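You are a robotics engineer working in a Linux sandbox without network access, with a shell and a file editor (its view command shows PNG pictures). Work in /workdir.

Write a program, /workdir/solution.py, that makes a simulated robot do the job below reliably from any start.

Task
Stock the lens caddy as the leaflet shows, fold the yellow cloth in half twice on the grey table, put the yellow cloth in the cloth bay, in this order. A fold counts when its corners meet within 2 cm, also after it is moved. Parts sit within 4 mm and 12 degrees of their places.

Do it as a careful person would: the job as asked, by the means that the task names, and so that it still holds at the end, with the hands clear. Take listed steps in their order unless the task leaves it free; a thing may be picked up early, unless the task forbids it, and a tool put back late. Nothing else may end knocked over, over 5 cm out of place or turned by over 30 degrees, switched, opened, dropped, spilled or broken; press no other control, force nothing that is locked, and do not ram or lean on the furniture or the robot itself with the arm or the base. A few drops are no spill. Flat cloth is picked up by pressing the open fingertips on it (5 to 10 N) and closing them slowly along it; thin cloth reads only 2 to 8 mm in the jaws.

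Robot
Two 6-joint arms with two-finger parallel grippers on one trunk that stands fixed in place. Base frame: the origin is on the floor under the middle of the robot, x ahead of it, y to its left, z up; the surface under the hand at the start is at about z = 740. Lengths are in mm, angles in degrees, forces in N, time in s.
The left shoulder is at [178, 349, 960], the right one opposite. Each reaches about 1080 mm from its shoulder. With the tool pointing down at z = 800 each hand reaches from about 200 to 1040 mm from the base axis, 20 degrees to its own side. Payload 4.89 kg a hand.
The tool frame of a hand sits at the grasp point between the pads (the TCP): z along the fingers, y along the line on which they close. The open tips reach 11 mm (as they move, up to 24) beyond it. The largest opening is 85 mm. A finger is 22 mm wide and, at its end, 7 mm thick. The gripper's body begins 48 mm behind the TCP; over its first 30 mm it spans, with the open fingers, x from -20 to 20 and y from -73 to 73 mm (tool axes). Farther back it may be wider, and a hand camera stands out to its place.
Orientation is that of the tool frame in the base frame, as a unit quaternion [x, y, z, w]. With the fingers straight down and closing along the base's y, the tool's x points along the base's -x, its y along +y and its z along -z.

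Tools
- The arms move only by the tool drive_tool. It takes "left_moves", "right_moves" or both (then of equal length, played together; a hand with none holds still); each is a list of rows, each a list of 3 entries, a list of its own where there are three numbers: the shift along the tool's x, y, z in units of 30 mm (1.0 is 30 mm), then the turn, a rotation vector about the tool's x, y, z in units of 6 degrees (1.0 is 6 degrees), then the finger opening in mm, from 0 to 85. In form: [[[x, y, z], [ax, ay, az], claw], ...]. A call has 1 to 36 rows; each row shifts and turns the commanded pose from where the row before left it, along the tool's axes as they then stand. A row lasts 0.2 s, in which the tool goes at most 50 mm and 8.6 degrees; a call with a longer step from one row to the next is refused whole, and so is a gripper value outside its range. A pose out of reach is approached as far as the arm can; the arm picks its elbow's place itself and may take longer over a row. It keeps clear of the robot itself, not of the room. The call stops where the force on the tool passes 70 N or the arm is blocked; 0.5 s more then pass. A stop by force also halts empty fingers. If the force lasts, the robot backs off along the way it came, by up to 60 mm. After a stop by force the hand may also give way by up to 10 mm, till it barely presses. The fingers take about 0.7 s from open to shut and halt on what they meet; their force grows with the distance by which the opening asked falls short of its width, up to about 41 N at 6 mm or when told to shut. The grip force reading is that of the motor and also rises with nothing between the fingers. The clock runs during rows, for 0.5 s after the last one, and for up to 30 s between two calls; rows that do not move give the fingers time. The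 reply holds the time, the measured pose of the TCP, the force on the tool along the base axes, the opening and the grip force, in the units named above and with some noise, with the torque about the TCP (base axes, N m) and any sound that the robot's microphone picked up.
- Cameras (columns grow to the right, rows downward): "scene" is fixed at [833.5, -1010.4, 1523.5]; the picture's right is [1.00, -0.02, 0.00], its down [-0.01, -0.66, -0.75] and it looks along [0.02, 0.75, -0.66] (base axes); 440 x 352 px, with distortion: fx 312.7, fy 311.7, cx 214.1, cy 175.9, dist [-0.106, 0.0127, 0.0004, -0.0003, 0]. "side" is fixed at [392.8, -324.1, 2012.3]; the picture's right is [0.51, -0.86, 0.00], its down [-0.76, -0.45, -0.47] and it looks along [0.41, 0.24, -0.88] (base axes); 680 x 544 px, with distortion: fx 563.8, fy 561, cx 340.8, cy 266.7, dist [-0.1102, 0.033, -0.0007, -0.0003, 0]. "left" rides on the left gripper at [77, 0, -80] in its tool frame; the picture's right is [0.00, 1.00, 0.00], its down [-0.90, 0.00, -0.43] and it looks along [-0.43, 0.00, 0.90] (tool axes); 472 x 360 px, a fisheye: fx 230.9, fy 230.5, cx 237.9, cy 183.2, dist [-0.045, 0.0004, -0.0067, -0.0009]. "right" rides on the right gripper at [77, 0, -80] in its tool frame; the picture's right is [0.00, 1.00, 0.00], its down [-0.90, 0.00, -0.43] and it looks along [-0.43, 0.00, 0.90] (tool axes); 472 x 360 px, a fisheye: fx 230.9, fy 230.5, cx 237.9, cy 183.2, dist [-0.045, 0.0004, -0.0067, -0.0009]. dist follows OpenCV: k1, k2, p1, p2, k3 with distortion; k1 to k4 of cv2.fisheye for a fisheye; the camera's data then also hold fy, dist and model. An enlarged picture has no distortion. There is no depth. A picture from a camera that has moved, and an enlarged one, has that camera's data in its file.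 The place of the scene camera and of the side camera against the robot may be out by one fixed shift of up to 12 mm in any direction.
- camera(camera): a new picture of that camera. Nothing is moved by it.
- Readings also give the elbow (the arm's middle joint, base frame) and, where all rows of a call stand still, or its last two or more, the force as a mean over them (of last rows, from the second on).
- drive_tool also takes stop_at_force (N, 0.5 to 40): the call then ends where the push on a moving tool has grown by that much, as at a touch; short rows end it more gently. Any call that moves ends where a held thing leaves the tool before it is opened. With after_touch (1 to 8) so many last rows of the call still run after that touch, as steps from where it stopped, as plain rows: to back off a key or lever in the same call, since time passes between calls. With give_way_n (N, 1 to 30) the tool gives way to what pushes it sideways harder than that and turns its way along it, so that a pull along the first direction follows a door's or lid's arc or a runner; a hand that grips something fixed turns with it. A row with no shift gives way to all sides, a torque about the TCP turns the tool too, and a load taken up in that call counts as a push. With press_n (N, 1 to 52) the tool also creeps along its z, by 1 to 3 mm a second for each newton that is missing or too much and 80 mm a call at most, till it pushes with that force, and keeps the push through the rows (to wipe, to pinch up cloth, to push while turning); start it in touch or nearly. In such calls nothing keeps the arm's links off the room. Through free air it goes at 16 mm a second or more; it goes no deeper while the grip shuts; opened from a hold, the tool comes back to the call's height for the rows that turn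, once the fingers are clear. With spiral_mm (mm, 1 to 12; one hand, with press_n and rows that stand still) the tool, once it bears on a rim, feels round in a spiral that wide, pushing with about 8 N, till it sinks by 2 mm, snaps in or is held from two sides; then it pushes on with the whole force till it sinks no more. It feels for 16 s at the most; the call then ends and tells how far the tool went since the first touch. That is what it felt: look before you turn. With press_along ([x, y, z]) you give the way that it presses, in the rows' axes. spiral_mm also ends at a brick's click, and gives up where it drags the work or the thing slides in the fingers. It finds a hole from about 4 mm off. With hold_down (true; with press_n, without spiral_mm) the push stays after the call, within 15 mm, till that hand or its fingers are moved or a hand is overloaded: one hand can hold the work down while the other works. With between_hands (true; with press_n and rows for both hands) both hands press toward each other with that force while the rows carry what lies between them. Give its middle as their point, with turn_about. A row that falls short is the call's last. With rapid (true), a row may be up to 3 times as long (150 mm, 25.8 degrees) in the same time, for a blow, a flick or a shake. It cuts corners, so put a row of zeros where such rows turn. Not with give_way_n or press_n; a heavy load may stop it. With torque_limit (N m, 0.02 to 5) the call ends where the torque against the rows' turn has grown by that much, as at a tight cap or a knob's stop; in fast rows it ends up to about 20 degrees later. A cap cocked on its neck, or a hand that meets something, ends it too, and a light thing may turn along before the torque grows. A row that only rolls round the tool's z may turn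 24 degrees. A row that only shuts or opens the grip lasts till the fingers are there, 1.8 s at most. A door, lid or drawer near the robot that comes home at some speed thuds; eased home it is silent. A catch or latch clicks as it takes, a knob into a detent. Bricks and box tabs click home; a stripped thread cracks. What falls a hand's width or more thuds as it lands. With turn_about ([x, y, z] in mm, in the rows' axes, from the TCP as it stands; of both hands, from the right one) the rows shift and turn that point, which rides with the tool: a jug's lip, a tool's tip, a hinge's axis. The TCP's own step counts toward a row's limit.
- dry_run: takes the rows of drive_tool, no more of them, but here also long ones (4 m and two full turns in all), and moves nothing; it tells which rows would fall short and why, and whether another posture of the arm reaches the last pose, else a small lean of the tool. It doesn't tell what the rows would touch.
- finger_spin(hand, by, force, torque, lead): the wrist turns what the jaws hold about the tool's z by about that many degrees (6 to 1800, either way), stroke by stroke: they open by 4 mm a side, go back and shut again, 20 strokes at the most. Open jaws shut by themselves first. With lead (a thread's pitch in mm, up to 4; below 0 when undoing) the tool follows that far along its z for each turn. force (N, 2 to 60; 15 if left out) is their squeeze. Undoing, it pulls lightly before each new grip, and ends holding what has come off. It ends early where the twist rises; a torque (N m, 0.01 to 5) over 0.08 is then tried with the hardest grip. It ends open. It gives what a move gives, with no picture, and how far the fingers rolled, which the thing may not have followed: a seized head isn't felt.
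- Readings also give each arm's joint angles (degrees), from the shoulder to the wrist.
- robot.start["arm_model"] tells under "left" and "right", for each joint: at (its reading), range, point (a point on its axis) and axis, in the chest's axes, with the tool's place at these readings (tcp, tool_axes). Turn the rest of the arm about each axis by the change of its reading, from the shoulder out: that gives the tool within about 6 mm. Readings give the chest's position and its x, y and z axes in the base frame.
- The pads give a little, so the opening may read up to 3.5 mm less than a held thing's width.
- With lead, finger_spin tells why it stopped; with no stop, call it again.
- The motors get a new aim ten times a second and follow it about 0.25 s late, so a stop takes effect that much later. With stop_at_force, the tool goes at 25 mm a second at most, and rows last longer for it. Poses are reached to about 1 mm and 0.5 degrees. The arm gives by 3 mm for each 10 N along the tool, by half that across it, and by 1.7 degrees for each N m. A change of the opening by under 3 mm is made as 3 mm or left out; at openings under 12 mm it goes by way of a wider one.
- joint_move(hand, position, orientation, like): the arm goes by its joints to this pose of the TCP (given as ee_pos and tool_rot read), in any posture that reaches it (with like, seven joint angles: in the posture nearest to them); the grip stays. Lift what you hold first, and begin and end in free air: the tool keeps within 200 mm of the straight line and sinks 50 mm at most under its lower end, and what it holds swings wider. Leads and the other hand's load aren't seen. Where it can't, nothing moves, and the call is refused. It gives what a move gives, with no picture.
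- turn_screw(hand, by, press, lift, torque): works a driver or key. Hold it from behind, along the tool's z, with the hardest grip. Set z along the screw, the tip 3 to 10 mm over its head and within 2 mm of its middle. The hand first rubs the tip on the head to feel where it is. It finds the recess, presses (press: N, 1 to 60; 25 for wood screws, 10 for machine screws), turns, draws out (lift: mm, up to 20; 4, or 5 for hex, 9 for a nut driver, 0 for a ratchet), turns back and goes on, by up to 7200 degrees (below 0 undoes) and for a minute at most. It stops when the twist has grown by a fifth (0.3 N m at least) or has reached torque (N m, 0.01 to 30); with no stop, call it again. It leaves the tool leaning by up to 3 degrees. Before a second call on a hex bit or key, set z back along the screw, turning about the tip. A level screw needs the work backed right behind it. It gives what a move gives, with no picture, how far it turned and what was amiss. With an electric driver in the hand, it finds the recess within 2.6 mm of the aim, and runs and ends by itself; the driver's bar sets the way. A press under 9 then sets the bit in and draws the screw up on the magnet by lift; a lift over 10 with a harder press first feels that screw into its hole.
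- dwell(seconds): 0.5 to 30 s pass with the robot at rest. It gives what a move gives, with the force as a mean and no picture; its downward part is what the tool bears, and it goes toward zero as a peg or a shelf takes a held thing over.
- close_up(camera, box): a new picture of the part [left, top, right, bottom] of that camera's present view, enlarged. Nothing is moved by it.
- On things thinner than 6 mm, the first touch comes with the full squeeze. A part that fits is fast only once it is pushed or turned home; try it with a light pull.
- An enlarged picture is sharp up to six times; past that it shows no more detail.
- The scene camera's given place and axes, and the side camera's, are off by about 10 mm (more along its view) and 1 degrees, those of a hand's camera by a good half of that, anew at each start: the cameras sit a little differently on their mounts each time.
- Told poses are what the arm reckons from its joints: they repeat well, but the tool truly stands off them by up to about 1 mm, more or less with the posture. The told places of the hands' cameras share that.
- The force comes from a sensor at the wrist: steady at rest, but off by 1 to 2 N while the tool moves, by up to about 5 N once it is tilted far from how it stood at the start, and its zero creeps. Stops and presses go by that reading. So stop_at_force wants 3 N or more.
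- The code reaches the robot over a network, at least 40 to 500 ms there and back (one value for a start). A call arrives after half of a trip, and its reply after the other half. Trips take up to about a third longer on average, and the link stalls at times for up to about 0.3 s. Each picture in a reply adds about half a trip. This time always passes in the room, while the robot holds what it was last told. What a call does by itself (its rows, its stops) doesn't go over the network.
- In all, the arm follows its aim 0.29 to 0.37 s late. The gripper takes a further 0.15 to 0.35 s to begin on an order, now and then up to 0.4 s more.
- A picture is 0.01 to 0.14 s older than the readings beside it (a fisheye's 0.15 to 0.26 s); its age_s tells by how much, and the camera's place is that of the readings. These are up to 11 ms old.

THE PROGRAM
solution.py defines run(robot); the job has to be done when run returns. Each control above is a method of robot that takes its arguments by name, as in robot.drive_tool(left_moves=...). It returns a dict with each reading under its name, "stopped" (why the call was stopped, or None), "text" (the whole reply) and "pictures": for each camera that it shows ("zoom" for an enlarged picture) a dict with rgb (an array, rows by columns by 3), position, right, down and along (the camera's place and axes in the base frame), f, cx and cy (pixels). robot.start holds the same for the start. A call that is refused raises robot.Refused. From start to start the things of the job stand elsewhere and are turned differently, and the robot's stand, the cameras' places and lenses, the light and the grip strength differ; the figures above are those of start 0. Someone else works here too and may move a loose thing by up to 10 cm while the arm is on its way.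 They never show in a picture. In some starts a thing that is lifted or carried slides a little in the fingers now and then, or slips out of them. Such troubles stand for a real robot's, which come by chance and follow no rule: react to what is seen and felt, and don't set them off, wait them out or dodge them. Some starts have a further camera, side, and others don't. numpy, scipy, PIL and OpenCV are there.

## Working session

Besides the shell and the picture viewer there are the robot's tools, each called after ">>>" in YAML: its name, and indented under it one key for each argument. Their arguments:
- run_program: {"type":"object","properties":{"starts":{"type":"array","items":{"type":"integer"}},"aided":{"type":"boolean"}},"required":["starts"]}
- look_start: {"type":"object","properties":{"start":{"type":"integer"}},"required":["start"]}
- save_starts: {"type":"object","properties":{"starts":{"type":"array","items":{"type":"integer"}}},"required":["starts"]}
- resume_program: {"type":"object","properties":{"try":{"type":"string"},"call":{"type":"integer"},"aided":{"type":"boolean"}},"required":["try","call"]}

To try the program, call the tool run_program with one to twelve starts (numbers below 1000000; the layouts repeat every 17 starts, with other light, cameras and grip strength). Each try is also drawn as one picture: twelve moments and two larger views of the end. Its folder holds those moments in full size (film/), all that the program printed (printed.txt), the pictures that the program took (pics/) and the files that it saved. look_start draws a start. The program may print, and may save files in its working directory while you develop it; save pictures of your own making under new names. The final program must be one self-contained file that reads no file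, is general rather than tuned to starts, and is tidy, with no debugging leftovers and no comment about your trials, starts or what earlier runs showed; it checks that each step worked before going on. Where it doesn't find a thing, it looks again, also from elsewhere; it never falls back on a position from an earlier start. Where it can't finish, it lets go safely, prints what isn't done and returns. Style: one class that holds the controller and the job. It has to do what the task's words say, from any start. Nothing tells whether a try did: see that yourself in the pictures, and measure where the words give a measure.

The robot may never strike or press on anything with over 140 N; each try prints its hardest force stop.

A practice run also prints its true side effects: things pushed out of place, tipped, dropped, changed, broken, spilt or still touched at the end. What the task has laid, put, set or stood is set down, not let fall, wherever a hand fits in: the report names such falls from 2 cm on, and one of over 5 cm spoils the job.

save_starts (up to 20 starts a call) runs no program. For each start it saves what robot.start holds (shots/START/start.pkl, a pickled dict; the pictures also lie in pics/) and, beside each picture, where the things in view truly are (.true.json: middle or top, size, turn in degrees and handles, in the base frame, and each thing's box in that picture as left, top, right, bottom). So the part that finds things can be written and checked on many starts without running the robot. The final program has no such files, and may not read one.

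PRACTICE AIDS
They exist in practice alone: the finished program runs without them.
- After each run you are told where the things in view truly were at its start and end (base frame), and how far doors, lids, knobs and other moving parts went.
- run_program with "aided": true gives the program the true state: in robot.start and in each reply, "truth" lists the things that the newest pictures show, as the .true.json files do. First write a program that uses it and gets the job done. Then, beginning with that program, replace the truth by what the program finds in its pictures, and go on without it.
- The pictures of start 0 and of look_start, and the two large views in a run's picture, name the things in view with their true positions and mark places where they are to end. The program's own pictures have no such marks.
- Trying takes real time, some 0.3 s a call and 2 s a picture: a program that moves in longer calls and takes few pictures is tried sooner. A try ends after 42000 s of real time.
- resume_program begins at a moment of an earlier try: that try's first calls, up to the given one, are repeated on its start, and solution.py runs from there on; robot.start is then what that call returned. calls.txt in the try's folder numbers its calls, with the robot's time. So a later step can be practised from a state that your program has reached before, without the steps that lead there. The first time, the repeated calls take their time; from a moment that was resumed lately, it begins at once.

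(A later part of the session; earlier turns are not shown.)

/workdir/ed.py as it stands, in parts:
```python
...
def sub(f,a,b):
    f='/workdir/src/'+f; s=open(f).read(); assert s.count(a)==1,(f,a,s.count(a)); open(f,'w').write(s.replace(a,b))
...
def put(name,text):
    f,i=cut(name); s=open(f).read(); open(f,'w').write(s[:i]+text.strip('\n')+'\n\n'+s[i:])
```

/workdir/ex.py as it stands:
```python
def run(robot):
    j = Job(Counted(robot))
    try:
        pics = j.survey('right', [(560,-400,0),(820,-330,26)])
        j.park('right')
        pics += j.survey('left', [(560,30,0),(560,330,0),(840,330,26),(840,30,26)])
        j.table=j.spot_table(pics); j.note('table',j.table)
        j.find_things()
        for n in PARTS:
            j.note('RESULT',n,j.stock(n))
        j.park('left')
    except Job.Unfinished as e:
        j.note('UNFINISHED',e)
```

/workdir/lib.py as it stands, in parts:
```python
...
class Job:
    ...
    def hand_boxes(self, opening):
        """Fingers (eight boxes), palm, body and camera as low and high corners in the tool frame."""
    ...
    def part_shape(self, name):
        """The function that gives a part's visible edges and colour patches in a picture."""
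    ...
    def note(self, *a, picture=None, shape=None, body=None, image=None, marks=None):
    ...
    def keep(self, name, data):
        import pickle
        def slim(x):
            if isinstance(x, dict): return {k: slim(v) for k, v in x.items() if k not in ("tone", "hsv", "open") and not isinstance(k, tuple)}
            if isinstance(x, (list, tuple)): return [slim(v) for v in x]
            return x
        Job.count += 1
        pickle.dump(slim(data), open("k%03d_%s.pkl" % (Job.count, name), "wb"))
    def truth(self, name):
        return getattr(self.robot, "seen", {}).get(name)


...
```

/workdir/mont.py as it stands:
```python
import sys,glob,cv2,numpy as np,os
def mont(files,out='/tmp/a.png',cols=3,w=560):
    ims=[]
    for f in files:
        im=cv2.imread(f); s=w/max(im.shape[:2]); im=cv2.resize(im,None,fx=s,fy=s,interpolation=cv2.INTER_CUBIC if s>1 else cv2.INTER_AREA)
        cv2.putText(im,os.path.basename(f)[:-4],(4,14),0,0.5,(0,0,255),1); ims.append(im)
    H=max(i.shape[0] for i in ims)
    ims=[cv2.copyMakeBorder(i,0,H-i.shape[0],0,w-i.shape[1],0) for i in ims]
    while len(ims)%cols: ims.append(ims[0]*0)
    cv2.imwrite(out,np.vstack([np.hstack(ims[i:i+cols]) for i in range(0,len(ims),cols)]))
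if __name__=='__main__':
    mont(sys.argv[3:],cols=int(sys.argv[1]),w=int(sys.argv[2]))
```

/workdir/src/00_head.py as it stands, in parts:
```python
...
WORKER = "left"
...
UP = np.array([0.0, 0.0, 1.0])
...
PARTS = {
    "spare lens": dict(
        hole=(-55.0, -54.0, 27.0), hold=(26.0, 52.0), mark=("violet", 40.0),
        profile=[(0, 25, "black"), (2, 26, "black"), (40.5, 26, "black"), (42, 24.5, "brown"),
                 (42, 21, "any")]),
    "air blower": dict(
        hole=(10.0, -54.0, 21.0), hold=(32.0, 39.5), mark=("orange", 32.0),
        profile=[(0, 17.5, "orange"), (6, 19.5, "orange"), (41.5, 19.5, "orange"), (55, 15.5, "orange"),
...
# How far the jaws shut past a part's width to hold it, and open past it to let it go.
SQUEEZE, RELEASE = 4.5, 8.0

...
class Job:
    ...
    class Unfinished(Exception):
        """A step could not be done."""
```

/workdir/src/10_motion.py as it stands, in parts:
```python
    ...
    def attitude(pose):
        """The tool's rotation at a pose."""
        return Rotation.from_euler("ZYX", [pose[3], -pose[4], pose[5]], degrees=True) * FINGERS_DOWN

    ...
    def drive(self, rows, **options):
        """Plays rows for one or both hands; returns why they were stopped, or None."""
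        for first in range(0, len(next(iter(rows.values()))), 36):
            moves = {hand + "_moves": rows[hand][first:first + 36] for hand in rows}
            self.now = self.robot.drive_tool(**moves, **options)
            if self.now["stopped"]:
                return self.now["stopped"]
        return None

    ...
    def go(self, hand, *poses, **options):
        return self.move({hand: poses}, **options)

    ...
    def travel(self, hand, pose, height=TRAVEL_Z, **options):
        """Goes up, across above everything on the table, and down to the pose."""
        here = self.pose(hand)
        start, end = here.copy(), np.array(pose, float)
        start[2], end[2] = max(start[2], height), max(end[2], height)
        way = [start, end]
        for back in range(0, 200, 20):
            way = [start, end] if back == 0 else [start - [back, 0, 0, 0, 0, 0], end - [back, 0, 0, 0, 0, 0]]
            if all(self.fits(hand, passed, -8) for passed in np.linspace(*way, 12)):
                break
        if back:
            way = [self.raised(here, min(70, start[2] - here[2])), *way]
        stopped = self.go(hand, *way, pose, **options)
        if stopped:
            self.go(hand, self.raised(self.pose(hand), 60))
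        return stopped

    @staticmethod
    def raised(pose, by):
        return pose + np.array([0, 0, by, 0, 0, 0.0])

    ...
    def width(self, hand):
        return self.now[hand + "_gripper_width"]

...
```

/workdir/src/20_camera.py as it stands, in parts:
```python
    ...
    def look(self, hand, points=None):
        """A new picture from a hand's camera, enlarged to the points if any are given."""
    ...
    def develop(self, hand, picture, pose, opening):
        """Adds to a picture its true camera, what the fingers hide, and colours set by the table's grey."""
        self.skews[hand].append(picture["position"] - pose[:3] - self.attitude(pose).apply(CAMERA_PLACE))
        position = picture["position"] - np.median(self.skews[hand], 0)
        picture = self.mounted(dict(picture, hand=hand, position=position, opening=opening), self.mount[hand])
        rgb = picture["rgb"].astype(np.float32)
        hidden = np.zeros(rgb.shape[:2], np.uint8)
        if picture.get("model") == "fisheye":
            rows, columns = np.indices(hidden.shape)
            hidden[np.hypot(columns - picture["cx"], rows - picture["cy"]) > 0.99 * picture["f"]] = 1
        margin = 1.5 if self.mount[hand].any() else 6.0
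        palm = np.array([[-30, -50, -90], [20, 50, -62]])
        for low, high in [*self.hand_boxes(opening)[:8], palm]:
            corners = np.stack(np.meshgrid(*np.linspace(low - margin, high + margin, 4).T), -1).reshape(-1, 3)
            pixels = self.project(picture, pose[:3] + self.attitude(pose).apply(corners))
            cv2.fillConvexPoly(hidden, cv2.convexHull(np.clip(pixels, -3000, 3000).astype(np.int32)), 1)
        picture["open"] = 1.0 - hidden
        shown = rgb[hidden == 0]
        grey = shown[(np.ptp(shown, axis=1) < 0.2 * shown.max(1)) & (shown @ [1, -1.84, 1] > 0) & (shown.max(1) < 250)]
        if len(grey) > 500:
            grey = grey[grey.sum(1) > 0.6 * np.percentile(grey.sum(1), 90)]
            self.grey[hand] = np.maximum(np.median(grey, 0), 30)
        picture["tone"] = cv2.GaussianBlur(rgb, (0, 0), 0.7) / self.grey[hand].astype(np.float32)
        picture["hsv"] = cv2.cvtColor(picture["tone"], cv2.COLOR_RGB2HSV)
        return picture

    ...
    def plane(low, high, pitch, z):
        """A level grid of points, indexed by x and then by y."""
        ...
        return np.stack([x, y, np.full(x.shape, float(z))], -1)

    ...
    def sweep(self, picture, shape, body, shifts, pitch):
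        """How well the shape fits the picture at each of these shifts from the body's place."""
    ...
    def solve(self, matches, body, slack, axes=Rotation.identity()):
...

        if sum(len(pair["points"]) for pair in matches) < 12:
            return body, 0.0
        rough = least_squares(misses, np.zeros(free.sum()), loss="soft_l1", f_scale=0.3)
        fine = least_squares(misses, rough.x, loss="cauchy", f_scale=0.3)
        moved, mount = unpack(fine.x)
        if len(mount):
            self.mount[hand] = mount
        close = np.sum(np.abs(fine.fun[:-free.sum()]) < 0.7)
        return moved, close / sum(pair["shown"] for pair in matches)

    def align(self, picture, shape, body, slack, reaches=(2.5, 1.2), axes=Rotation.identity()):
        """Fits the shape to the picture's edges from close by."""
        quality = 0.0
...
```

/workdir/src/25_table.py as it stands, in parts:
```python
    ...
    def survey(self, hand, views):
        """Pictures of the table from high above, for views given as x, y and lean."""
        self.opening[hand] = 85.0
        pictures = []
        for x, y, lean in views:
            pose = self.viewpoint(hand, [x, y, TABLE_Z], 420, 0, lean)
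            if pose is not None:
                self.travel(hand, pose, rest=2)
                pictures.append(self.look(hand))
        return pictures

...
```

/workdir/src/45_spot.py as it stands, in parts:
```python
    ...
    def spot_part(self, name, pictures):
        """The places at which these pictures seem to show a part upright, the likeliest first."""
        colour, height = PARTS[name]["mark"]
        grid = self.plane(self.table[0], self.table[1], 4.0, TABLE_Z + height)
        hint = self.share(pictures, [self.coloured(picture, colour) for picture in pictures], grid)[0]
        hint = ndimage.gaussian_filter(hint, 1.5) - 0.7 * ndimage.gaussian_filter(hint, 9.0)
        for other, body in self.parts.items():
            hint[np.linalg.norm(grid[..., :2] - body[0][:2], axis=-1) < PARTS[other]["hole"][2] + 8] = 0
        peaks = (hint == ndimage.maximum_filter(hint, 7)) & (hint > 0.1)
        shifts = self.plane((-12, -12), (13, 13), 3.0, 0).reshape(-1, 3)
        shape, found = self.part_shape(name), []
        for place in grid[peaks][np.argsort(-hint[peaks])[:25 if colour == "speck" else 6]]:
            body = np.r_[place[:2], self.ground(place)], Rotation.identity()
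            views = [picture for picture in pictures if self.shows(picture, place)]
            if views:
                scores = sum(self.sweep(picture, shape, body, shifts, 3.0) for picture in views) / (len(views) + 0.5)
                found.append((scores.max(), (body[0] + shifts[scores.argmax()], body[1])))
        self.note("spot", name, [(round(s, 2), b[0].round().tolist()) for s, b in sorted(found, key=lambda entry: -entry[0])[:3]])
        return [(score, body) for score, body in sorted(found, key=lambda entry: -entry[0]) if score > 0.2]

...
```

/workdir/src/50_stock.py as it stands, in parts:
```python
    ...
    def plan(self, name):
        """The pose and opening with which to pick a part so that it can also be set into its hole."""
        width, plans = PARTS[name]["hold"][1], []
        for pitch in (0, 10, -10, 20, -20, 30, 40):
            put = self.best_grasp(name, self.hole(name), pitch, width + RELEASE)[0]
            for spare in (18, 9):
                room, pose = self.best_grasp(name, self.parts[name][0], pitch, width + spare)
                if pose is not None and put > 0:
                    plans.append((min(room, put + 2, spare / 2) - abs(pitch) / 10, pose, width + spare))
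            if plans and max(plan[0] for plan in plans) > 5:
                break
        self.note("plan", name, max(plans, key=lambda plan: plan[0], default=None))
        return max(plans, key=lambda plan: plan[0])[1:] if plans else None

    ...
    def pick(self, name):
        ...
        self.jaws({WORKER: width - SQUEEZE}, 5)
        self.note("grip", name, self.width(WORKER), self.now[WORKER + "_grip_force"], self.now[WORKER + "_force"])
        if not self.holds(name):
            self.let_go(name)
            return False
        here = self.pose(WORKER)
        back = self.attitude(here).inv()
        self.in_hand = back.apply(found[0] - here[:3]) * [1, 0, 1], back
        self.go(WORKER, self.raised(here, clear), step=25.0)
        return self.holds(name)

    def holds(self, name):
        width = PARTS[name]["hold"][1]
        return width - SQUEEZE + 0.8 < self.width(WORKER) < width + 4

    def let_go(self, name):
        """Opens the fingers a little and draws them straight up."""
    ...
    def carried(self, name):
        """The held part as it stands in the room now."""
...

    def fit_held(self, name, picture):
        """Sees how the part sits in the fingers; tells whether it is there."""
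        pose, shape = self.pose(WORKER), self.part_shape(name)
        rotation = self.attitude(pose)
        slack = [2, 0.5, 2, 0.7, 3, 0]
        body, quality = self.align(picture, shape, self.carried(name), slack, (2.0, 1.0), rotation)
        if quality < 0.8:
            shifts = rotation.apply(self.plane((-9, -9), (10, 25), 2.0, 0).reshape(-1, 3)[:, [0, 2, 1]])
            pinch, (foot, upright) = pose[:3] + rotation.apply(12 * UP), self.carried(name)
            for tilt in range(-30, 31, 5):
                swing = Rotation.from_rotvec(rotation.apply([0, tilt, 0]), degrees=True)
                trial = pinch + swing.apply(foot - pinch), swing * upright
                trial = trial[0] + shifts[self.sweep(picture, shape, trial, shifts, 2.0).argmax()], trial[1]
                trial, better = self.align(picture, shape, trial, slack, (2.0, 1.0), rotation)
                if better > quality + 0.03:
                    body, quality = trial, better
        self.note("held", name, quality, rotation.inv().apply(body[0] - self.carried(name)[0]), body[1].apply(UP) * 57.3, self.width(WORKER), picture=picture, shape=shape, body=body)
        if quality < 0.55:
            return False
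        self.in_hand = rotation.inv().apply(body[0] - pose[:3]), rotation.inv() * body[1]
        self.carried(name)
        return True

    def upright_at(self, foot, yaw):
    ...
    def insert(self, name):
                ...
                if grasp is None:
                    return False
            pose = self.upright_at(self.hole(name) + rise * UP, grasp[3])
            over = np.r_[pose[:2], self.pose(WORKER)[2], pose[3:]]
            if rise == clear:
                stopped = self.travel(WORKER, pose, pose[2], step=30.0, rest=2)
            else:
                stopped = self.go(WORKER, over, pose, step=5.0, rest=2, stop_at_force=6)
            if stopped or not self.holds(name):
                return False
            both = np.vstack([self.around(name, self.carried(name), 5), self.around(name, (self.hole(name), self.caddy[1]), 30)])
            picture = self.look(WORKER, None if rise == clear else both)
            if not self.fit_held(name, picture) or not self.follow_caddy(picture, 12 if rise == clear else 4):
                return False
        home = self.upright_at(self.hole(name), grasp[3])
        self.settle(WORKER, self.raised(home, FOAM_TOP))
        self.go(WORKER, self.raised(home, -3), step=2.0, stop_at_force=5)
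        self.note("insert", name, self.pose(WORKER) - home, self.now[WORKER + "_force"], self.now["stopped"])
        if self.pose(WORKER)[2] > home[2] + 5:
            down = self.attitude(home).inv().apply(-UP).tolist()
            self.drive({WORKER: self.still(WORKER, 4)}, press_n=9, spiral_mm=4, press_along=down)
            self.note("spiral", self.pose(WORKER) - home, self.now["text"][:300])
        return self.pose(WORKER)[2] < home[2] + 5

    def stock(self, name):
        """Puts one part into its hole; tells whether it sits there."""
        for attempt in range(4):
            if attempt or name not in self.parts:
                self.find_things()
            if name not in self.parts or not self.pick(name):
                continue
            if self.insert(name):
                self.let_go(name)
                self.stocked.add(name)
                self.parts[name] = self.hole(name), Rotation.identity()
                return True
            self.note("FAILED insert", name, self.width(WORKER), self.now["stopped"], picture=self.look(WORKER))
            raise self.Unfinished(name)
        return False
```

```bash
cd /workdir && grep -E "blower|spiral" runs/008_start5/log.txt runs/008_start7/log.txt | grep -E "grip|held|insert" | cut -c1-170; tail -4 runs/008_start7/log.txt | cut -c1-150; python3 mont.py 4 400 runs/008_start0/n020* runs/008_start0/n021* runs/008_start3/n014* runs/008_start3/n018* runs/008_start5/n01[48]* runs/008_start5/n04[02]* runs/008_start7/n05[4559]* runs/008_start7/n060*
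```

```text
runs/008_start5/log.txt:  259  137.3 c78  grip air blower 36.80 5.20 [-0.2, 0.1, 0.9]
runs/008_start5/log.txt:  271  141.9 c81 n013 held air blower 0.90 [-2.8,-0.4,10.1] [4.0,-4.1,57.0] 36.50
runs/008_start5/log.txt:  284  147.6 c83 n015 held air blower 0.86 [1.5,0.7,-5.4] [-2.1,2.1,57.2] 36.50
runs/008_start5/log.txt:  291  150.0 c85 n017 held air blower 0.94 [-0.9,0.0,4.8] [7.3,-8.1,56.3] 36.50
runs/008_start5/log.txt:  305  156.2 c89  insert air blower [0.4,-0.8,12.3,-0.2,-0.1,-0.2] [-0.3, -0.5, 1.2] stopped in row 8 (left hand): the force on the tool changed b
runs/008_start7/log.txt:  282  152.3 c80  grip air blower 37.20 4.00 [0.1, -0.8, 1.1]
runs/008_start7/log.txt:  299  157.9 c83 n014 held air blower 0.91 [-1.7,-0.7,7.1] [5.5,-3.3,56.9] 36.90
runs/008_start7/log.txt:  315  163.5 c85 n016 held air blower 0.90 [1.3,0.6,-3.2] [-1.0,0.4,57.3] 36.90
runs/008_start7/log.txt:  322  166.0 c87 n018 held air blower 0.82 [0.7,-0.3,-2.9] [-1.7,2.0,57.2] 36.90
runs/008_start7/log.txt:  341  173.4 c91  insert air blower [0.8,-0.1,-0.5,-0.2,-0.3,-0.1] [1.0, -0.3, 0.1] stopped in row 13 (left hand): the force on the tool changed b
  830  389.0 c206 n059 held inspection torch 1.00 [-1.3,0.1,3.2] [0.7,-0.7,57.3] 16.80
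  830  389.0 c206 n060 caddy 0.49 [692.3,109.8,740.0] -92.21
  832  389.0 c207 n061 FAILED insert inspection torch 16.80 None
  832  389.0 c207  UNFINISHED inspection torch
```

View /tmp/a.png

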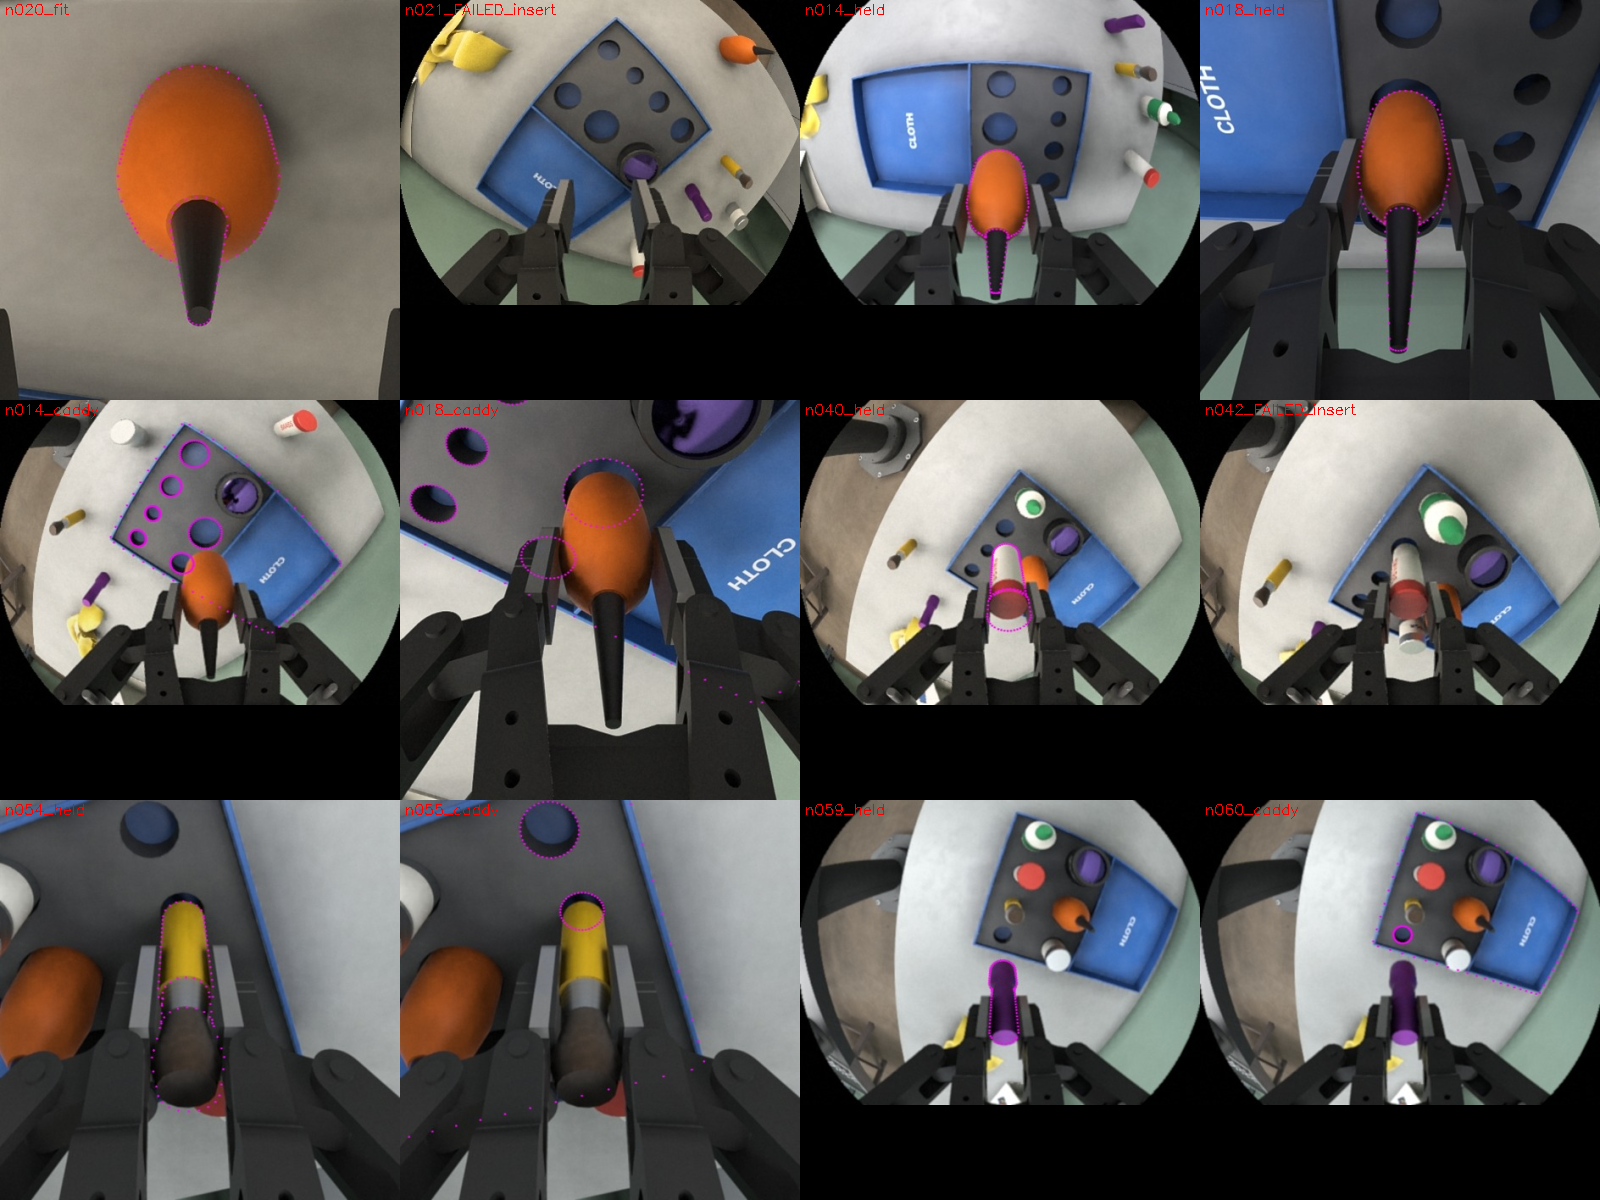

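```bash
cd /workdir && tail -8 runs/008_start0/calls.txt | cut -c1-200; ls runs/008_start0/pics | tail -5; ls runs/008_start0/film
```

```text
120 210.8 s close_up
121 212.9 s drive_tool
122 213.1 s close_up
123 217.8 s drive_tool
124 220.0 s drive_tool
125 221.5 s drive_tool
126 224.9 s drive_tool
127 225.1 s camera
145_zoom.png
147_zoom.json
147_zoom.png
153_left.json
153_left.png
00_0s.png
01_13s.png
02_33s.png
03_46s.png
04_71s.png
05_90s.png
06_110s.png
07_127s.png
08_152s.png
09_172s.png
10_203s.png
11_225s.png
```

```bash
cd /workdir && python3 - <<'E'
from ed import *
sub('00_head.py','hold=(32.0, 39.5)','hold=(26.0, 38.5)')
sub('00_head.py','SQUEEZE, RELEASE = 4.5, 8.0','SQUEEZE, RELEASE = 5.5, 8.0')
sub('10_motion.py','''            if self.now["stopped"]:
''','''            if self.now["stopped"]:
                self.note("stop", self.now["stopped"][:110])
''')
sub('20_camera.py','''        palm = np.array([[-30, -50, -90], [20, 50, -62]])
        for low, high in [*self.hand_boxes(opening)[:8], palm]:
''','''        boxes = self.hand_boxes(opening)[:9]
        boxes[3, 0, 1], boxes[7, 1, 1] = max(boxes[3, 0, 1], 10), min(boxes[7, 1, 1], -10)
        boxes[8, 1, 2] = -55
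        for low, high in boxes:
''')
sub('20_camera.py','''        close = np.sum(np.abs(fine.fun[:-free.sum()]) < 0.7)
''','''        pixel = np.concatenate([np.linalg.norm(pair["normals"], axis=-1) for pair in matches])
        close = np.sum(np.abs(fine.fun[:-free.sum()]) < np.maximum(0.7, pixel))
''')
sub('25_table.py','''        self.opening[hand] = 85.0
''','')
put('fit_held','''
    def fit_held(self, name, picture):
        """Sees how the part sits in the fingers; tells whether it is there."""
        pose, shape = self.pose(WORKER), self.part_shape(name)
        rotation = self.attitude(pose)
        pinch, (foot, upright) = pose[:3] + rotation.apply(12 * UP), self.carried(name)
        shifts = rotation.apply(self.plane((-9, -12), (10, 30), 1.5, 0).reshape(-1, 3)[:, [0, 2, 1]])
        fits = []
        for tilt in (0, -4, 4, -8, 8, -13, 13, -19, 19, -26, 26, -34, 34):
            swing = Rotation.from_rotvec(rotation.apply([0, tilt, 0]), degrees=True)
            body = pinch + swing.apply(foot - pinch), swing * upright
            body = body[0] + shifts[self.sweep(picture, shape, body, shifts, 1.5).argmax()], body[1]
            body, quality = self.align(picture, shape, body, [2, 0.5, 2, 0.5, 3, 0], (2.0, 1.0), rotation)
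            fits.append((self.sweep(picture, shape, body, np.zeros((1, 3)), 0.7)[0] + quality / 2 - abs(tilt) / 400, quality, body))
        score, quality, body = max(fits, key=lambda fit: fit[0])
        self.note("held", name, score, quality, rotation.inv().apply(body[0] - foot), body[1].apply(UP) * 57.3, self.width(WORKER), picture=picture, shape=shape, body=body)
        self.keep("held", (name, picture, pose, self.in_hand, self.mount[WORKER], self.truth(name)))
        if score < 0.6:
            return False
        self.in_hand = rotation.inv().apply(body[0] - pose[:3]), rotation.inv() * body[1]
        self.carried(name)
        return True
''')
put('holds','''
    def holds(self, name):
        """Whether the jaws stand on something of the part's width."""
        return self.opening[WORKER] + 1.5 < self.width(WORKER) < PARTS[name]["hold"][1] + 6
''')
sub('50_stock.py','''        self.go(WORKER, self.raised(here, clear), step=25.0)
        return self.holds(name)
''','''        self.go(WORKER, self.raised(here, 10), step=5.0)
        self.go(WORKER, self.raised(here, clear), step=25.0, rest=2)
        self.note("lifted", self.width(WORKER), self.now[WORKER + "_grip_force"])
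        return self.holds(name)
''')
sub('50_stock.py','''        self.note("plan", name, max(plans, key=lambda plan: plan[0], default=None))
''','''        self.note("plan", name, *max(plans, key=lambda plan: plan[0], default=[None]))
''')
sub('50_stock.py','''            if stopped or not self.holds(name):
                return False
''','''            if stopped:
                self.go(WORKER, self.raised(self.pose(WORKER), 8), rest=3)
            if not self.holds(name):
                return False
''')
sub('50_stock.py','''            if attempt or name not in self.parts:
''','''            if attempt or name not in self.parts:
                self.opening[WORKER] = 85.0
                self.note("again", name, picture=self.look(WORKER))
''')
sub('50_stock.py','''            raise self.Unfinished(name)
''','''            if self.holds(name):
                raise self.Unfinished(name)
''')
sub('50_stock.py','''self.now["text"][:300])''','''self.now["stopped"])''')
sub('45_spot.py','''[(round(s, 2), b[0].round().tolist())''','''[(round(float(s), 2), b[0].round().tolist())''')
E
./build.sh ex.py
cat > lg.sh <<'E'
#!/bin/bash
# lg.sh run pattern [width]
for d in /workdir/runs/$1_start*; do echo "== ${d##*/}"; grep -E "$2" $d/log.txt | cut -c14-${3:-150} | sed 's/  */ /g'; done
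E
chmod +x lg.sh
```

```text
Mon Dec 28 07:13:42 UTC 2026
```

>>> run_program:
  starts: [0,5,1,2,4,6]
  aided: true

```text
start 0: the program ran to its end; ended at 234 s after 120 calls; force stops 0; side effects: care wipes is still touched; picture: runs/009_start0/film.png
truly, at the start (base frame, mm): lens caddy middle [888.0, 132.0, 754.0], turned -106.0 degrees; spare lens middle [679.0, 311.0, 761.0], turned 109.0 degrees; air blower middle [642.0, 235.0, 789.0], turned 8.0 degrees; wipes tin middle [851.0, 449.0, 768.0], turned 130.0 degrees; lens fluid bottle middle [952.0, 482.0, 780.0], turned 16.0 degrees; swab tube middle [1010.0, 310.0, 778.0], turned 74.0 degrees; lens brush middle [784.0, 340.0, 778.0], turned 14.0 degrees; inspection torch middle [857.0, 318.0, 777.0], turned 77.0 degrees; yellow cloth middle [820.0, -127.0, 756.0], its own corners [[799.0, -12.0, 742.0], [812.0, -98.0, 741.0], [911.0, -201.0, 741.0], [759.0, -139.0, 741.0]], 26% lying open; grey table top [849.0, -55.0, 740.0], turned -90.0 degrees; cloth bay top [955.0, 113.0, 744.0], turned -106.0 degrees
truly, at the end (base frame, mm): lens caddy middle [888.0, 132.0, 754.0], turned -106.0 degrees; spare lens middle [851.0, 198.0, 765.0], turned 158.0 degrees; air blower middle [835.0, 138.0, 793.0], turned 44.0 degrees; wipes tin middle [810.0, 104.0, 792.0], turned 40.0 degrees; lens fluid bottle middle [952.0, 482.0, 780.0], turned 16.0 degrees; swab tube middle [1010.0, 310.0, 778.0], turned 74.0 degrees; lens brush middle [784.0, 340.0, 778.0], turned 14.0 degrees; inspection torch middle [857.0, 318.0, 777.0], turned 77.0 degrees; yellow cloth middle [820.0, -127.0, 756.0], its own corners [[799.0, -12.0, 742.0], [812.0, -98.0, 741.0], [911.0, -201.0, 741.0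], [759.0, -139.0, 741.0]], 26% lying open; grey table top [849.0, -55.0, 740.0], turned -90.0 degrees; cloth bay top [955.0, 113.0, 744.0], turned -106.0 degrees

start 5: the program ran to its end; ended at 574 s after 328 calls; force stops 0; side effects: none; picture: runs/009_start5/film.png
truly, at the start (base frame, mm): lens caddy middle [845.0, 166.0, 754.0], turned -86.0 degrees; spare lens middle [634.0, -50.0, 761.0], turned 116.0 degrees; air blower middle [633.0, 121.0, 789.0], turned -175.0 degrees; wipes tin middle [638.0, 196.0, 768.0], turned -128.0 degrees; lens fluid bottle middle [604.0, 288.0, 780.0], turned 99.0 degrees; swab tube middle [777.0, 333.0, 778.0], turned -30.0 degrees; lens brush middle [624.0, 51.0, 778.0], turned 107.0 degrees; inspection torch middle [713.0, -22.0, 777.0], turned 21.0 degrees; yellow cloth middle [736.0, -210.0, 754.0], its own corners [[701.0, -98.0, 742.0], [749.0, -161.0, 741.0], [813.0, -267.0, 741.0], [758.0, -213.0, 749.0]], 24% lying open; grey table top [799.0, -155.0, 740.0], turned -90.0 degrees; cloth bay top [914.0, 170.0, 744.0], turned -86.0 degrees; leaflet middle [943.0, -525.0, 873.0], turned -90.0 degrees
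truly, at the end (base frame, mm): lens caddy middle [845.0, 166.0, 754.0], turned -86.0 degrees; spare lens middle [787.0, 217.0, 765.0], turned 83.0 degrees; air blower middle [781.0, 164.0, 811.0], turned -174.0 degrees; wipes tin middle [796.0, 98.0, 772.0], turned 173.0 degrees; lens fluid bottle middle [717.0, 221.0, 784.0], turned 14.0 degrees; swab tube middle [721.0, 172.0, 782.0], turned -87.0 degrees; lens brush middle [723.0, 131.0, 782.0], turned -165.0 degrees; inspection torch middle [661.0, -1.0, 750.0], turned -71.0 degrees; yellow cloth middle [736.0, -210.0, 754.0], its own corners [[701.0, -98.0, 742.0], [749.0, -161.0, 741.0], [813.0, -267.0, 741.0], [758.0, -213.0, 749.0]], 24% lying open; grey table top [799.0, -155.0, 740.0], turned -90.0 degrees; cloth bay top [914.0, 170.0, 744.0], turned -86.0 degrees

start 1: the program ran to its end; ended at 401 s after 223 calls; force stops 0; side effects: none; picture: runs/009_start1/film.png
truly, at the start (base frame, mm): lens caddy middle [747.0, 116.0, 754.0], turned -105.0 degrees; spare lens middle [621.0, 337.0, 761.0], turned -152.0 degrees; air blower middle [508.0, 126.0, 789.0], turned -51.0 degrees; wipes tin middle [744.0, 332.0, 768.0], turned -39.0 degrees; lens fluid bottle middle [516.0, 258.0, 780.0], turned 106.0 degrees; swab tube middle [533.0, 204.0, 778.0], turned -127.0 degrees; lens brush middle [687.0, 280.0, 778.0], turned 57.0 degrees; inspection torch middle [868.0, 274.0, 777.0], turned -145.0 degrees; yellow cloth middle [609.0, -263.0, 754.0], its own corners [[617.0, -139.0, 742.0], [644.0, -228.0, 741.0], [660.0, -372.0, 741.0], [596.0, -252.0, 778.0]], 21% lying open; grey table top [699.0, -155.0, 740.0], turned -90.0 degrees; cloth bay top [813.0, 98.0, 744.0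], turned -105.0 degrees
truly, at the end (base frame, mm): lens caddy middle [746.0, 116.0, 754.0], turned -105.0 degrees; spare lens middle [708.0, 182.0, 765.0], turned -106.0 degrees; air blower middle [691.0, 119.0, 793.0], turned -56.0 degrees; wipes tin middle [677.0, 68.0, 772.0], turned -121.0 degrees; lens fluid bottle middle [643.0, 209.0, 784.0], turned -148.0 degrees; swab tube middle [630.0, 161.0, 782.0], turned 174.0 degrees; lens brush middle [633.0, 128.0, 791.0], turned 109.0 degrees; inspection torch middle [609.0, 82.0, 781.0], turned -104.0 degrees; yellow cloth middle [609.0, -263.0, 754.0], its own corners [[617.0, -139.0, 742.0], [644.0, -228.0, 741.0], [660.0, -372.0, 741.0], [596.0, -252.0, 778.0]], 21% lying open; grey table top [699.0, -155.0, 740.0], turned -90.0 degrees; cloth bay top [813.0, 99.0, 744.0], turned -105.0 degrees

start 2: the program ran to its end; ended at 284 s after 167 calls; force stops 0; side effects: care swabs is still touched; picture: runs/009_start2/film.png
truly, at the start (base frame, mm): lens caddy middle [814.0, 152.0, 754.0], turned -91.0 degrees; spare lens middle [566.0, 1.0, 761.0], turned -147.0 degrees; air blower middle [735.0, -4.0, 789.0], turned 119.0 degrees; wipes tin middle [647.0, 381.0, 768.0], turned -11.0 degrees; lens fluid bottle middle [581.0, 194.0, 780.0], turned -120.0 degrees; swab tube middle [595.0, 300.0, 778.0], turned -64.0 degrees; lens brush middle [785.0, 368.0, 778.0], turned -169.0 degrees; inspection torch middle [861.0, 303.0, 777.0], turned -105.0 degrees; yellow cloth middle [665.0, -258.0, 756.0], its own corners [[654.0, -147.0, 743.0], [656.0, -233.0, 741.0], [717.0, -368.0, 743.0], [676.0, -225.0, 764.0]], 25% lying open; grey table top [749.0, -155.0, 740.0],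 turned -90.0 degrees; cloth bay top [883.0, 150.0, 744.0], turned -91.0 degrees; leaflet middle [893.0, -525.0, 873.0], turned -90.0 degrees
truly, at the end (base frame, mm): lens caddy middle [813.0, 153.0, 754.0], turned -91.0 degrees; spare lens middle [760.0, 209.0, 765.0], turned 168.0 degrees; air blower middle [758.0, 143.0, 793.0], turned 90.0 degrees; wipes tin middle [758.0, 90.0, 772.0], turned -86.0 degrees; lens fluid bottle middle [690.0, 219.0, 784.0], turned 164.0 degrees; swab tube middle [690.0, 169.0, 804.0], turned -126.0 degrees; lens brush middle [785.0, 368.0, 778.0], turned -169.0 degrees; inspection torch middle [861.0, 303.0, 777.0], turned -105.0 degrees; yellow cloth middle [665.0, -258.0, 756.0], its own corners [[654.0, -147.0, 743.0], [656.0, -233.0, 741.0], [717.0, -368.0, 743.0], [676.0, -225.0, 764.0]], 25% lying open; grey table top [749.0, -155.0, 740.0], turned -90.0 degrees; cloth bay top [882.0, 152.0, 744.0], turned -91.0 degrees

start 4: the program ran to its end; ended at 611 s after 291 calls; force stops 0; side effects: care torch is still touched; picture: runs/009_start4/film.png
truly, at the start (base frame, mm): lens caddy middle [705.0, 203.0, 754.0], turned -89.0 degrees; spare lens middle [494.0, 17.0, 761.0], turned -1.0 degrees; air blower middle [477.0, 405.0, 789.0], turned 8.0 degrees; wipes tin middle [457.0, 327.0, 768.0], turned 104.0 degrees; lens fluid bottle middle [596.0, -21.0, 780.0], turned 26.0 degrees; swab tube middle [589.0, 65.0, 778.0], turned 51.0 degrees; lens brush middle [448.0, 172.0, 778.0], turned -138.0 degrees; inspection torch middle [513.0, 321.0, 777.0], turned -152.0 degrees; yellow cloth middle [551.0, -170.0, 754.0], its own corners [[542.0, -52.0, 743.0], [558.0, -146.0, 741.0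], [599.0, -256.0, 741.0], [588.0, -156.0, 741.0]], 30% lying open; grey table top [649.0, -105.0, 740.0], turned -90.0 degrees; cloth bay top [774.0, 203.0, 744.0], turned -89.0 degrees; leaflet middle [793.0, -475.0, 873.0], turned -90.0 degrees
truly, at the end (base frame, mm): lens caddy middle [704.0, 203.0, 754.0], turned -89.0 degrees; spare lens middle [650.0, 258.0, 765.0], turned -34.0 degrees; air blower middle [650.0, 192.0, 793.0], turned -56.0 degrees; wipes tin middle [650.0, 139.0, 772.0], turned 35.0 degrees; lens fluid bottle middle [579.0, 265.0, 784.0], turned 142.0 degrees; swab tube middle [580.0, 216.0, 782.0], turned 13.0 degrees; lens brush middle [580.0, 176.0, 782.0], turned -57.0 degrees; inspection torch middle [587.0, 120.0, 828.0], turned 140.0 degrees; yellow cloth middle [551.0, -170.0, 754.0], its own corners [[542.0, -52.0, 743.0], [558.0, -146.0, 741.0], [599.0, -256.0, 741.0], [588.0, -156.0, 741.0]], 30% lying open; grey table top [649.0, -105.0, 740.0], turned -90.0 degrees; cloth bay top [773.0, 204.0, 744.0], turned -89.0 degrees; leaflet middle [793.0, -475.0, 873.0], turned -90.0 degrees

start 6: the program crashed; ended at 26 s after 13 calls; force stops 0; side effects: none; picture: runs/009_start6/film.png
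truly, at the start (base frame, mm): lens caddy middle [796.0, 157.0, 754.0], turned -172.0 degrees; spare lens middle [637.0, 132.0, 761.0], turned -7.0 degrees; air blower middle [623.0, 394.0, 789.0], turned 94.0 degrees; wipes tin middle [688.0, 397.0, 768.0], turned -44.0 degrees; lens fluid bottle middle [644.0, -67.0, 780.0], turned -44.0 degrees; swab tube middle [584.0, 309.0, 778.0], turned -124.0 degrees; lens brush middle [648.0, 236.0, 778.0], turned -86.0 degrees; inspection torch middle [809.0, 433.0, 777.0], turned 118.0 degrees; yellow cloth middle [737.0, -190.0, 755.0], its own corners [[704.0, -82.0, 742.0], [724.0, -172.0, 741.0], [808.0, -261.0, 741.0], [763.0, -157.0, 741.0]], 26% lying open; grey table top [799.0, -105.0, 740.0], turned -90.0 degrees; cloth bay top [806.0, 89.0, 744.0], turned -172.0 degrees
truly, at the end (base frame, mm): lens caddy middle [796.0, 157.0, 754.0], turned -172.0 degrees; spare lens middle [637.0, 132.0, 761.0], turned -7.0 degrees; air blower middle [623.0, 394.0, 789.0], turned 94.0 degrees; wipes tin middle [688.0, 397.0, 768.0], turned -44.0 degrees; lens fluid bottle middle [644.0, -67.0, 780.0], turned -44.0 degrees; swab tube middle [584.0, 309.0, 778.0], turned -124.0 degrees; lens brush middle [648.0, 236.0, 778.0], turned -86.0 degrees; inspection torch middle [809.0, 433.0, 777.0], turned 118.0 degrees; yellow cloth middle [737.0, -190.0, 755.0], its own corners [[704.0, -82.0, 742.0], [724.0, -172.0, 741.0], [808.0, -261.0, 741.0], [763.0, -157.0, 741.0]], 26% lying open; grey table top [799.0, -105.0, 740.0], turned -90.0 degrees; cloth bay top [806.0, 89.0, 744.0], turned -172.0 degrees
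Traceback (most recent call last):
  File "solution.py", line 1065, in run
    j.find_things()
    ~~~~~~~~~~~~~^^
  File "solution.py", line 801, in find_things
    pictures = self.overview()
  File "solution.py", line 766, in overview
    (front, _), (back, left) = self.table
    ^^^^^^^^^^^^^^^^^^^^^^^^
TypeError: cannot unpack non-iterable NoneType object
```

```bash
cd /workdir && for s in 0 5 1 2 4; do echo == $s; grep -E "grip|held|insert|spiral|FAILED|again|stop the|stop .*(left the|leaves|slip)" runs/009_start$s/log.txt | grep -vE "lens |held.*\[-?0\..,-?0\..,-?0\..\] \[-?0" | cut -c14-125 | sed 's/  */ /g; s/stopped in row/@/; s/(left hand).*//' ; done; grep -h " stop " runs/009*/log.txt | sed 's/.*hand)//' | sort | uniq -c
```

```text
== 0
c79 grip air blower 35.10 9.90 [-0.4, -0.6, 3.0]
c83 n016 held air blower 0.80 0.76 [-1.3,-0.6,4.5] [2.9,2.0,57.2] 35.10
c85 n019 held air blower 0.93 0.79 [-1.1,0.3,3.8] [3.4,1.8,57.2] 35.10
c87 n022 held air blower 0.95 0.84 [0.7,0.1,-2.4] [-1.6,-0.9,57.3] 35.10
c91 insert air blower [0.8,-0.1,11.4,0.0,0.1,-0.0] [1.6, 0.7, 0.0] @ 9 
c92 stop @ 4 
c92 spiral [2.6,1.6,-4.2,-0.1,0.3,0.1] @ 4 
c106 grip wipes tin 30.70 23.60 [0.0, -1.0, 0.2]
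c110 n028 held wipes tin 0.90 0.85 [-27.1,-0.1,-5.7] [-8.1,29.2,48.6] 30.70
c112 n031 held wipes tin 1.01 1.00 [-1.1,0.0,0.6] [-2.0,6.7,56.9] 30.70
c114 n034 held wipes tin 1.00 1.00 [-0.3,0.2,0.1] [-2.0,6.3,56.9] 30.70
c118 insert wipes tin [-3.0,1.4,14.7,-0.4,0.5,0.3] [2.4, -1.5, 0.7] @ 12 
c119 spiral [-4.8,5.1,8.8,1.8,0.4,0.5] None
c120 n037 FAILED insert wipes tin 30.40 None
== 5
c77 n016 again air blower
c101 n021 again air blower
c127 grip air blower 35.50 9.00 [-0.8, -0.2, 3.0]
c131 n026 held air blower 0.75 0.69 [-9.2,0.5,21.3] [2.0,-2.3,57.2] 35.20
c133 n029 held air blower 0.92 0.88 [1.5,0.5,-0.6] [7.9,-6.5,56.4] 35.20
c135 n032 held air blower 0.90 0.78 [1.5,-0.7,-3.8] [-2.0,3.4,57.2] 35.20
c139 insert air blower [0.2,0.2,5.2,-0.3,0.0,0.0] [-0.3, -0.1, 0.4] @ 12 
c140 spiral [0.7,2.6,1.8,-0.5,0.4,-0.0] None
c151 n038 again wipes tin
c177 grip wipes tin 30.70 20.10 [-0.5, -0.2, 0.0]
c189 insert wipes tin [0.2,-0.6,0.4,-0.2,0.2,0.1] [-0.1, -0.2, 0.6] @ 13 
c227 grip swab tube 25.30 19.20 [0.2, -0.6, -0.1]
c231 n067 held swab tube 0.86 0.85 [1.2,-0.7,-1.1] [0.5,0.9,57.3] 25.30
c233 n070 held swab tube 0.82 0.92 [0.3,0.3,-1.5] [-1.2,0.4,57.3] 25.30
c239 insert swab tube [0.2,-0.0,2.0,-0.0,0.2,0.0] [-0.1, -0.4, -0.2] @ 13 
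c276 grip inspection torch 16.60 19.80 [0.2, -0.2, -0.3]
c279 stop @ 6 
c282 n091 FAILED insert inspection torch 11.20 None
c283 n092 again inspection torch
c298 n094 again inspection torch
c313 n096 again inspection torch
== 1
c81 grip air blower 35.60 7.10 [-1.9, 0.9, 5.7]
c85 n017 held air blower 0.76 0.66 [-2.0,-0.4,7.6] [4.3,-4.2,57.0] 35.60
c87 n020 held air blower 0.87 0.77 [-0.7,-0.0,1.2] [1.0,-1.1,57.3] 35.60
c89 n023 held air blower 0.91 0.82 [0.8,-0.0,-1.7] [-0.4,0.6,57.3] 35.60
c93 insert air blower [0.4,-0.1,11.5,0.0,0.3,-0.0] [-0.7, -0.2, 0.9] @ 9 
c94 stop @ 4 
c94 spiral [2.8,-3.0,-5.8,-0.0,0.7,0.2] @ 4 
c108 grip wipes tin 31.00 18.40 [-0.6, 0.6, 0.9]
c114 n032 held wipes tin 0.86 0.99 [-0.3,0.1,1.0] [0.8,-1.6,57.3] 31.00
c118 insert wipes tin [-0.2,0.1,0.1,0.1,-0.0,-0.2] [-0.4, 0.7, 1.4] @ 13 
c158 grip swab tube 25.60 16.40 [-0.4, 0.6, 0.7]
c162 n053 held swab tube 0.60 0.61 [-5.2,0.5,12.9] [-3.8,3.7,57.1] 25.60
c164 n056 held swab tube 0.64 0.75 [4.9,0.6,-12.0] [0.1,2.5,57.2] 25.60
c166 n059 held swab tube 0.74 0.75 [-0.7,-0.0,1.0] [-0.3,1.0,57.3] 25.60
c169 insert swab tube [-0.3,-0.0,-0.2,0.1,-0.2,0.0] [-0.1, 0.8, 1.6] @ 13 
c208 grip inspection torch 16.90 20.50 [-1.1, 0.6, 0.4]
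c212 n077 held inspection torch 0.97 1.00 [-0.4,-1.1,4.2] [3.1,2.7,57.1] 16.90
c214 n080 held inspection torch 0.95 0.98 [0.2,0.9,-2.0] [-1.2,-0.5,57.3] 16.90
c220 insert inspection torch [0.4,0.8,-0.9,0.1,0.3,0.1] [-0.4, 0.3, 1.9] @ 13 
== 2
c66 stop @ 4 
c66 spiral [-0.2,-0.1,0.0,1.1,-1.1,0.1] @ 4 
c80 grip air blower 36.00 6.30 [-0.5, 1.9, 4.2]
c84 n017 held air blower 0.82 0.75 [-3.5,0.2,8.0] [4.0,-3.9,57.0] 36.00
c88 n023 held air blower 0.97 0.90 [-0.8,0.1,1.8] [-0.8,0.1,57.3] 36.00
c92 insert air blower [1.2,-0.2,9.4,-0.2,-0.1,0.4] [0.5, -0.3, 0.6] @ 10 
c93 stop @ 4 
c93 spiral [2.9,-2.5,-8.3,-0.2,0.4,0.0] @ 4 
c107 grip wipes tin 30.70 19.00 [-0.5, 0.4, 0.2]
c118 insert wipes tin [0.1,-0.7,-0.2,-0.2,-0.2,0.2] [-0.8, 0.6, 4.5] None
c158 grip swab tube 25.70 17.80 [-0.4, 0.4, 0.2]
c162 n053 held swab tube 0.61 0.80 [-0.9,-0.8,1.2] [-3.6,6.8,56.8] 25.70
c164 n056 held swab tube 0.71 0.87 [1.4,0.4,-3.9] [3.0,-5.2,57.0] 25.70
c166 n059 held swab tube 0.58 0.80 [-2.6,0.1,5.6] [-3.7,5.7,56.9] 25.70
c167 n061 FAILED insert swab tube 25.70 None
== 4
c79 n017 again air blower
c105 n023 again air blower
c131 n029 again air blower
c159 grip air blower 35.60 8.10 [-7.0, -2.6, 20.1]
c163 n035 held air blower 0.75 0.63 [-7.0,-1.1,21.8] [1.9,-1.5,57.2] 35.20
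c165 n038 held air blower 0.92 0.82 [5.3,0.2,-13.0] [3.3,-3.3,57.1] 35.20
c167 n041 held air blower 0.94 0.86 [-1.3,-0.0,3.3] [0.0,-0.3,57.3] 35.20
c171 insert air blower [0.8,-0.5,9.1,0.0,0.4,0.2] [0.7, -0.3, 0.8] @ 10 
c172 stop @ 4 
c172 spiral [3.5,-4.0,-9.6,0.6,-0.5,-0.0] @ 4 
c186 grip wipes tin 30.40 18.30 [-0.2, 0.4, 1.0]
c198 insert wipes tin [0.6,0.1,-0.1,0.2,-0.0,0.1] [-0.1, 0.0, 1.8] @ 13 
c235 grip swab tube 25.60 18.20 [0.5, 0.0, 1.2]
c239 n071 held swab tube 0.62 0.86 [1.3,-0.8,-1.7] [-0.5,0.5,57.3] 25.60
c241 n074 held swab tube 0.70 0.97 [0.2,0.8,-1.2] [-0.5,0.6,57.3] 25.60
c245 insert swab tube [0.0,0.2,2.8,-0.1,-0.0,-0.1] [0.2, 0.5, 1.6] @ 13 
c284 grip inspection torch 16.80 16.10 [0.2, 0.5, 1.1]
c288 n095 held inspection torch 1.04 0.87 [-10.3,-0.3,19.2] [-10.2,22.8,51.6] 16.80
c290 n098 held inspection torch 0.90 0.77 [-3.8,-0.3,8.4] [0.5,0.7,57.3] 16.80
c291 n101 FAILED insert inspection torch 16.80 None
      5 : it sank and bears again, or is held from two sides; the commanded pose is now th
     23 : the force on the tool changed by as much as was asked; the commanded pose now l
      2 : the force on the tool changed by as much as was asked; the commanded pose now li
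      1 : the held thing left the tool; the commanded pose is now the measured one
```

```bash
cd /workdir && python3 mont.py 4 400 runs/009_start0/n02[28]_* runs/009_start0/n03[147]_* runs/009_start5/n026_* runs/009_start5/n032_* runs/009_start5/n038_* runs/009_start2/n05[39]_* runs/009_start4/n09[58]_* runs/009_start4/n101_* runs/009_start5/n091_* runs/009_start1/n06[58]_*; grep -B6 "again air" runs/009_start5/log.txt | cut -c14-140 | head -12;  grep -E "brush" runs/009_start1/log.txt | cut -c14-140 | tail -9; tail -5 runs/009_start4/log.txt | cut -c14-140; ls runs/009_start6/pics
```

```text
c70  unmoved inspection torch 0.85
c70  unmoved wipes tin 0.63
c70  plan air blower 9.00 [633.6,120.8,788.2,-45.6,0.0,0.0] 56.50
c72 n014 fit air blower 0.77 1.00 [633.9,120.3,740.0]
c74 n015 fit air blower 0.78 1.00 [633.8,120.3,740.0]
c75  stop stopped in row 19 (left hand): the force on the tool changed by as much as was asked; the commanded pose now l
c77 n016 again air blower

c94  unmoved inspection torch 0.84
c94  unmoved wipes tin 0.64
c94  plan air blower 9.00 [633.3,120.7,788.2,-45.6,0.0,0.0] 56.50
c96 n019 fit air blower 0.78 1.00 [633.7,120.5,740.0]
c174  plan lens brush 9.00 [687.7,279.2,791.8,-0.6,0.0,0.0] 36.00
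c176 n063 fit lens brush 0.64 0.95 [687.9,279.3,740.0]
c178 n064 fit lens brush 0.63 0.94 [688.0,279.2,740.0]
c183  grip lens brush 17.60 18.60 [-0.7, 0.8, 0.8]
c187 n065 held lens brush 0.98 0.86 [-12.9,0.4,25.7] [-12.9,-21.3,51.6] 17.60
c189 n068 held lens brush 1.05 0.85 [-5.4,-0.2,15.0] [-0.0,1.4,57.3] 17.60
c191 n071 held lens brush 1.05 0.83 [-8.1,0.5,17.6] [0.8,0.9,57.3] 17.60
c195  insert lens brush [-0.8,-0.5,-2.7,0.0,0.3,-0.1] [-0.2, 1.0, 0.3] None
c197  RESULT lens brush True
c288 n097 caddy 0.72 [705.1,200.8,740.0] -90.29
c290 n098 held inspection torch 0.90 0.77 [-3.8,-0.3,8.4] [0.5,0.7,57.3] 16.80
c290 n100 caddy 0.00 [707.1,202.8,740.0] -90.29
c291 n101 FAILED insert inspection torch 16.80 None
c291  UNFINISHED inspection torch
000_left.json
000_left.png
000_right.json
000_right.png
000_scene.json
000_scene.png
000_side.json
000_side.png
002_right.json
002_right.png
005_right.json
005_right.png
009_left.json
009_left.png
011_left.json
011_left.png
014_left.json
014_left.png
016_left.json
016_left.png
```

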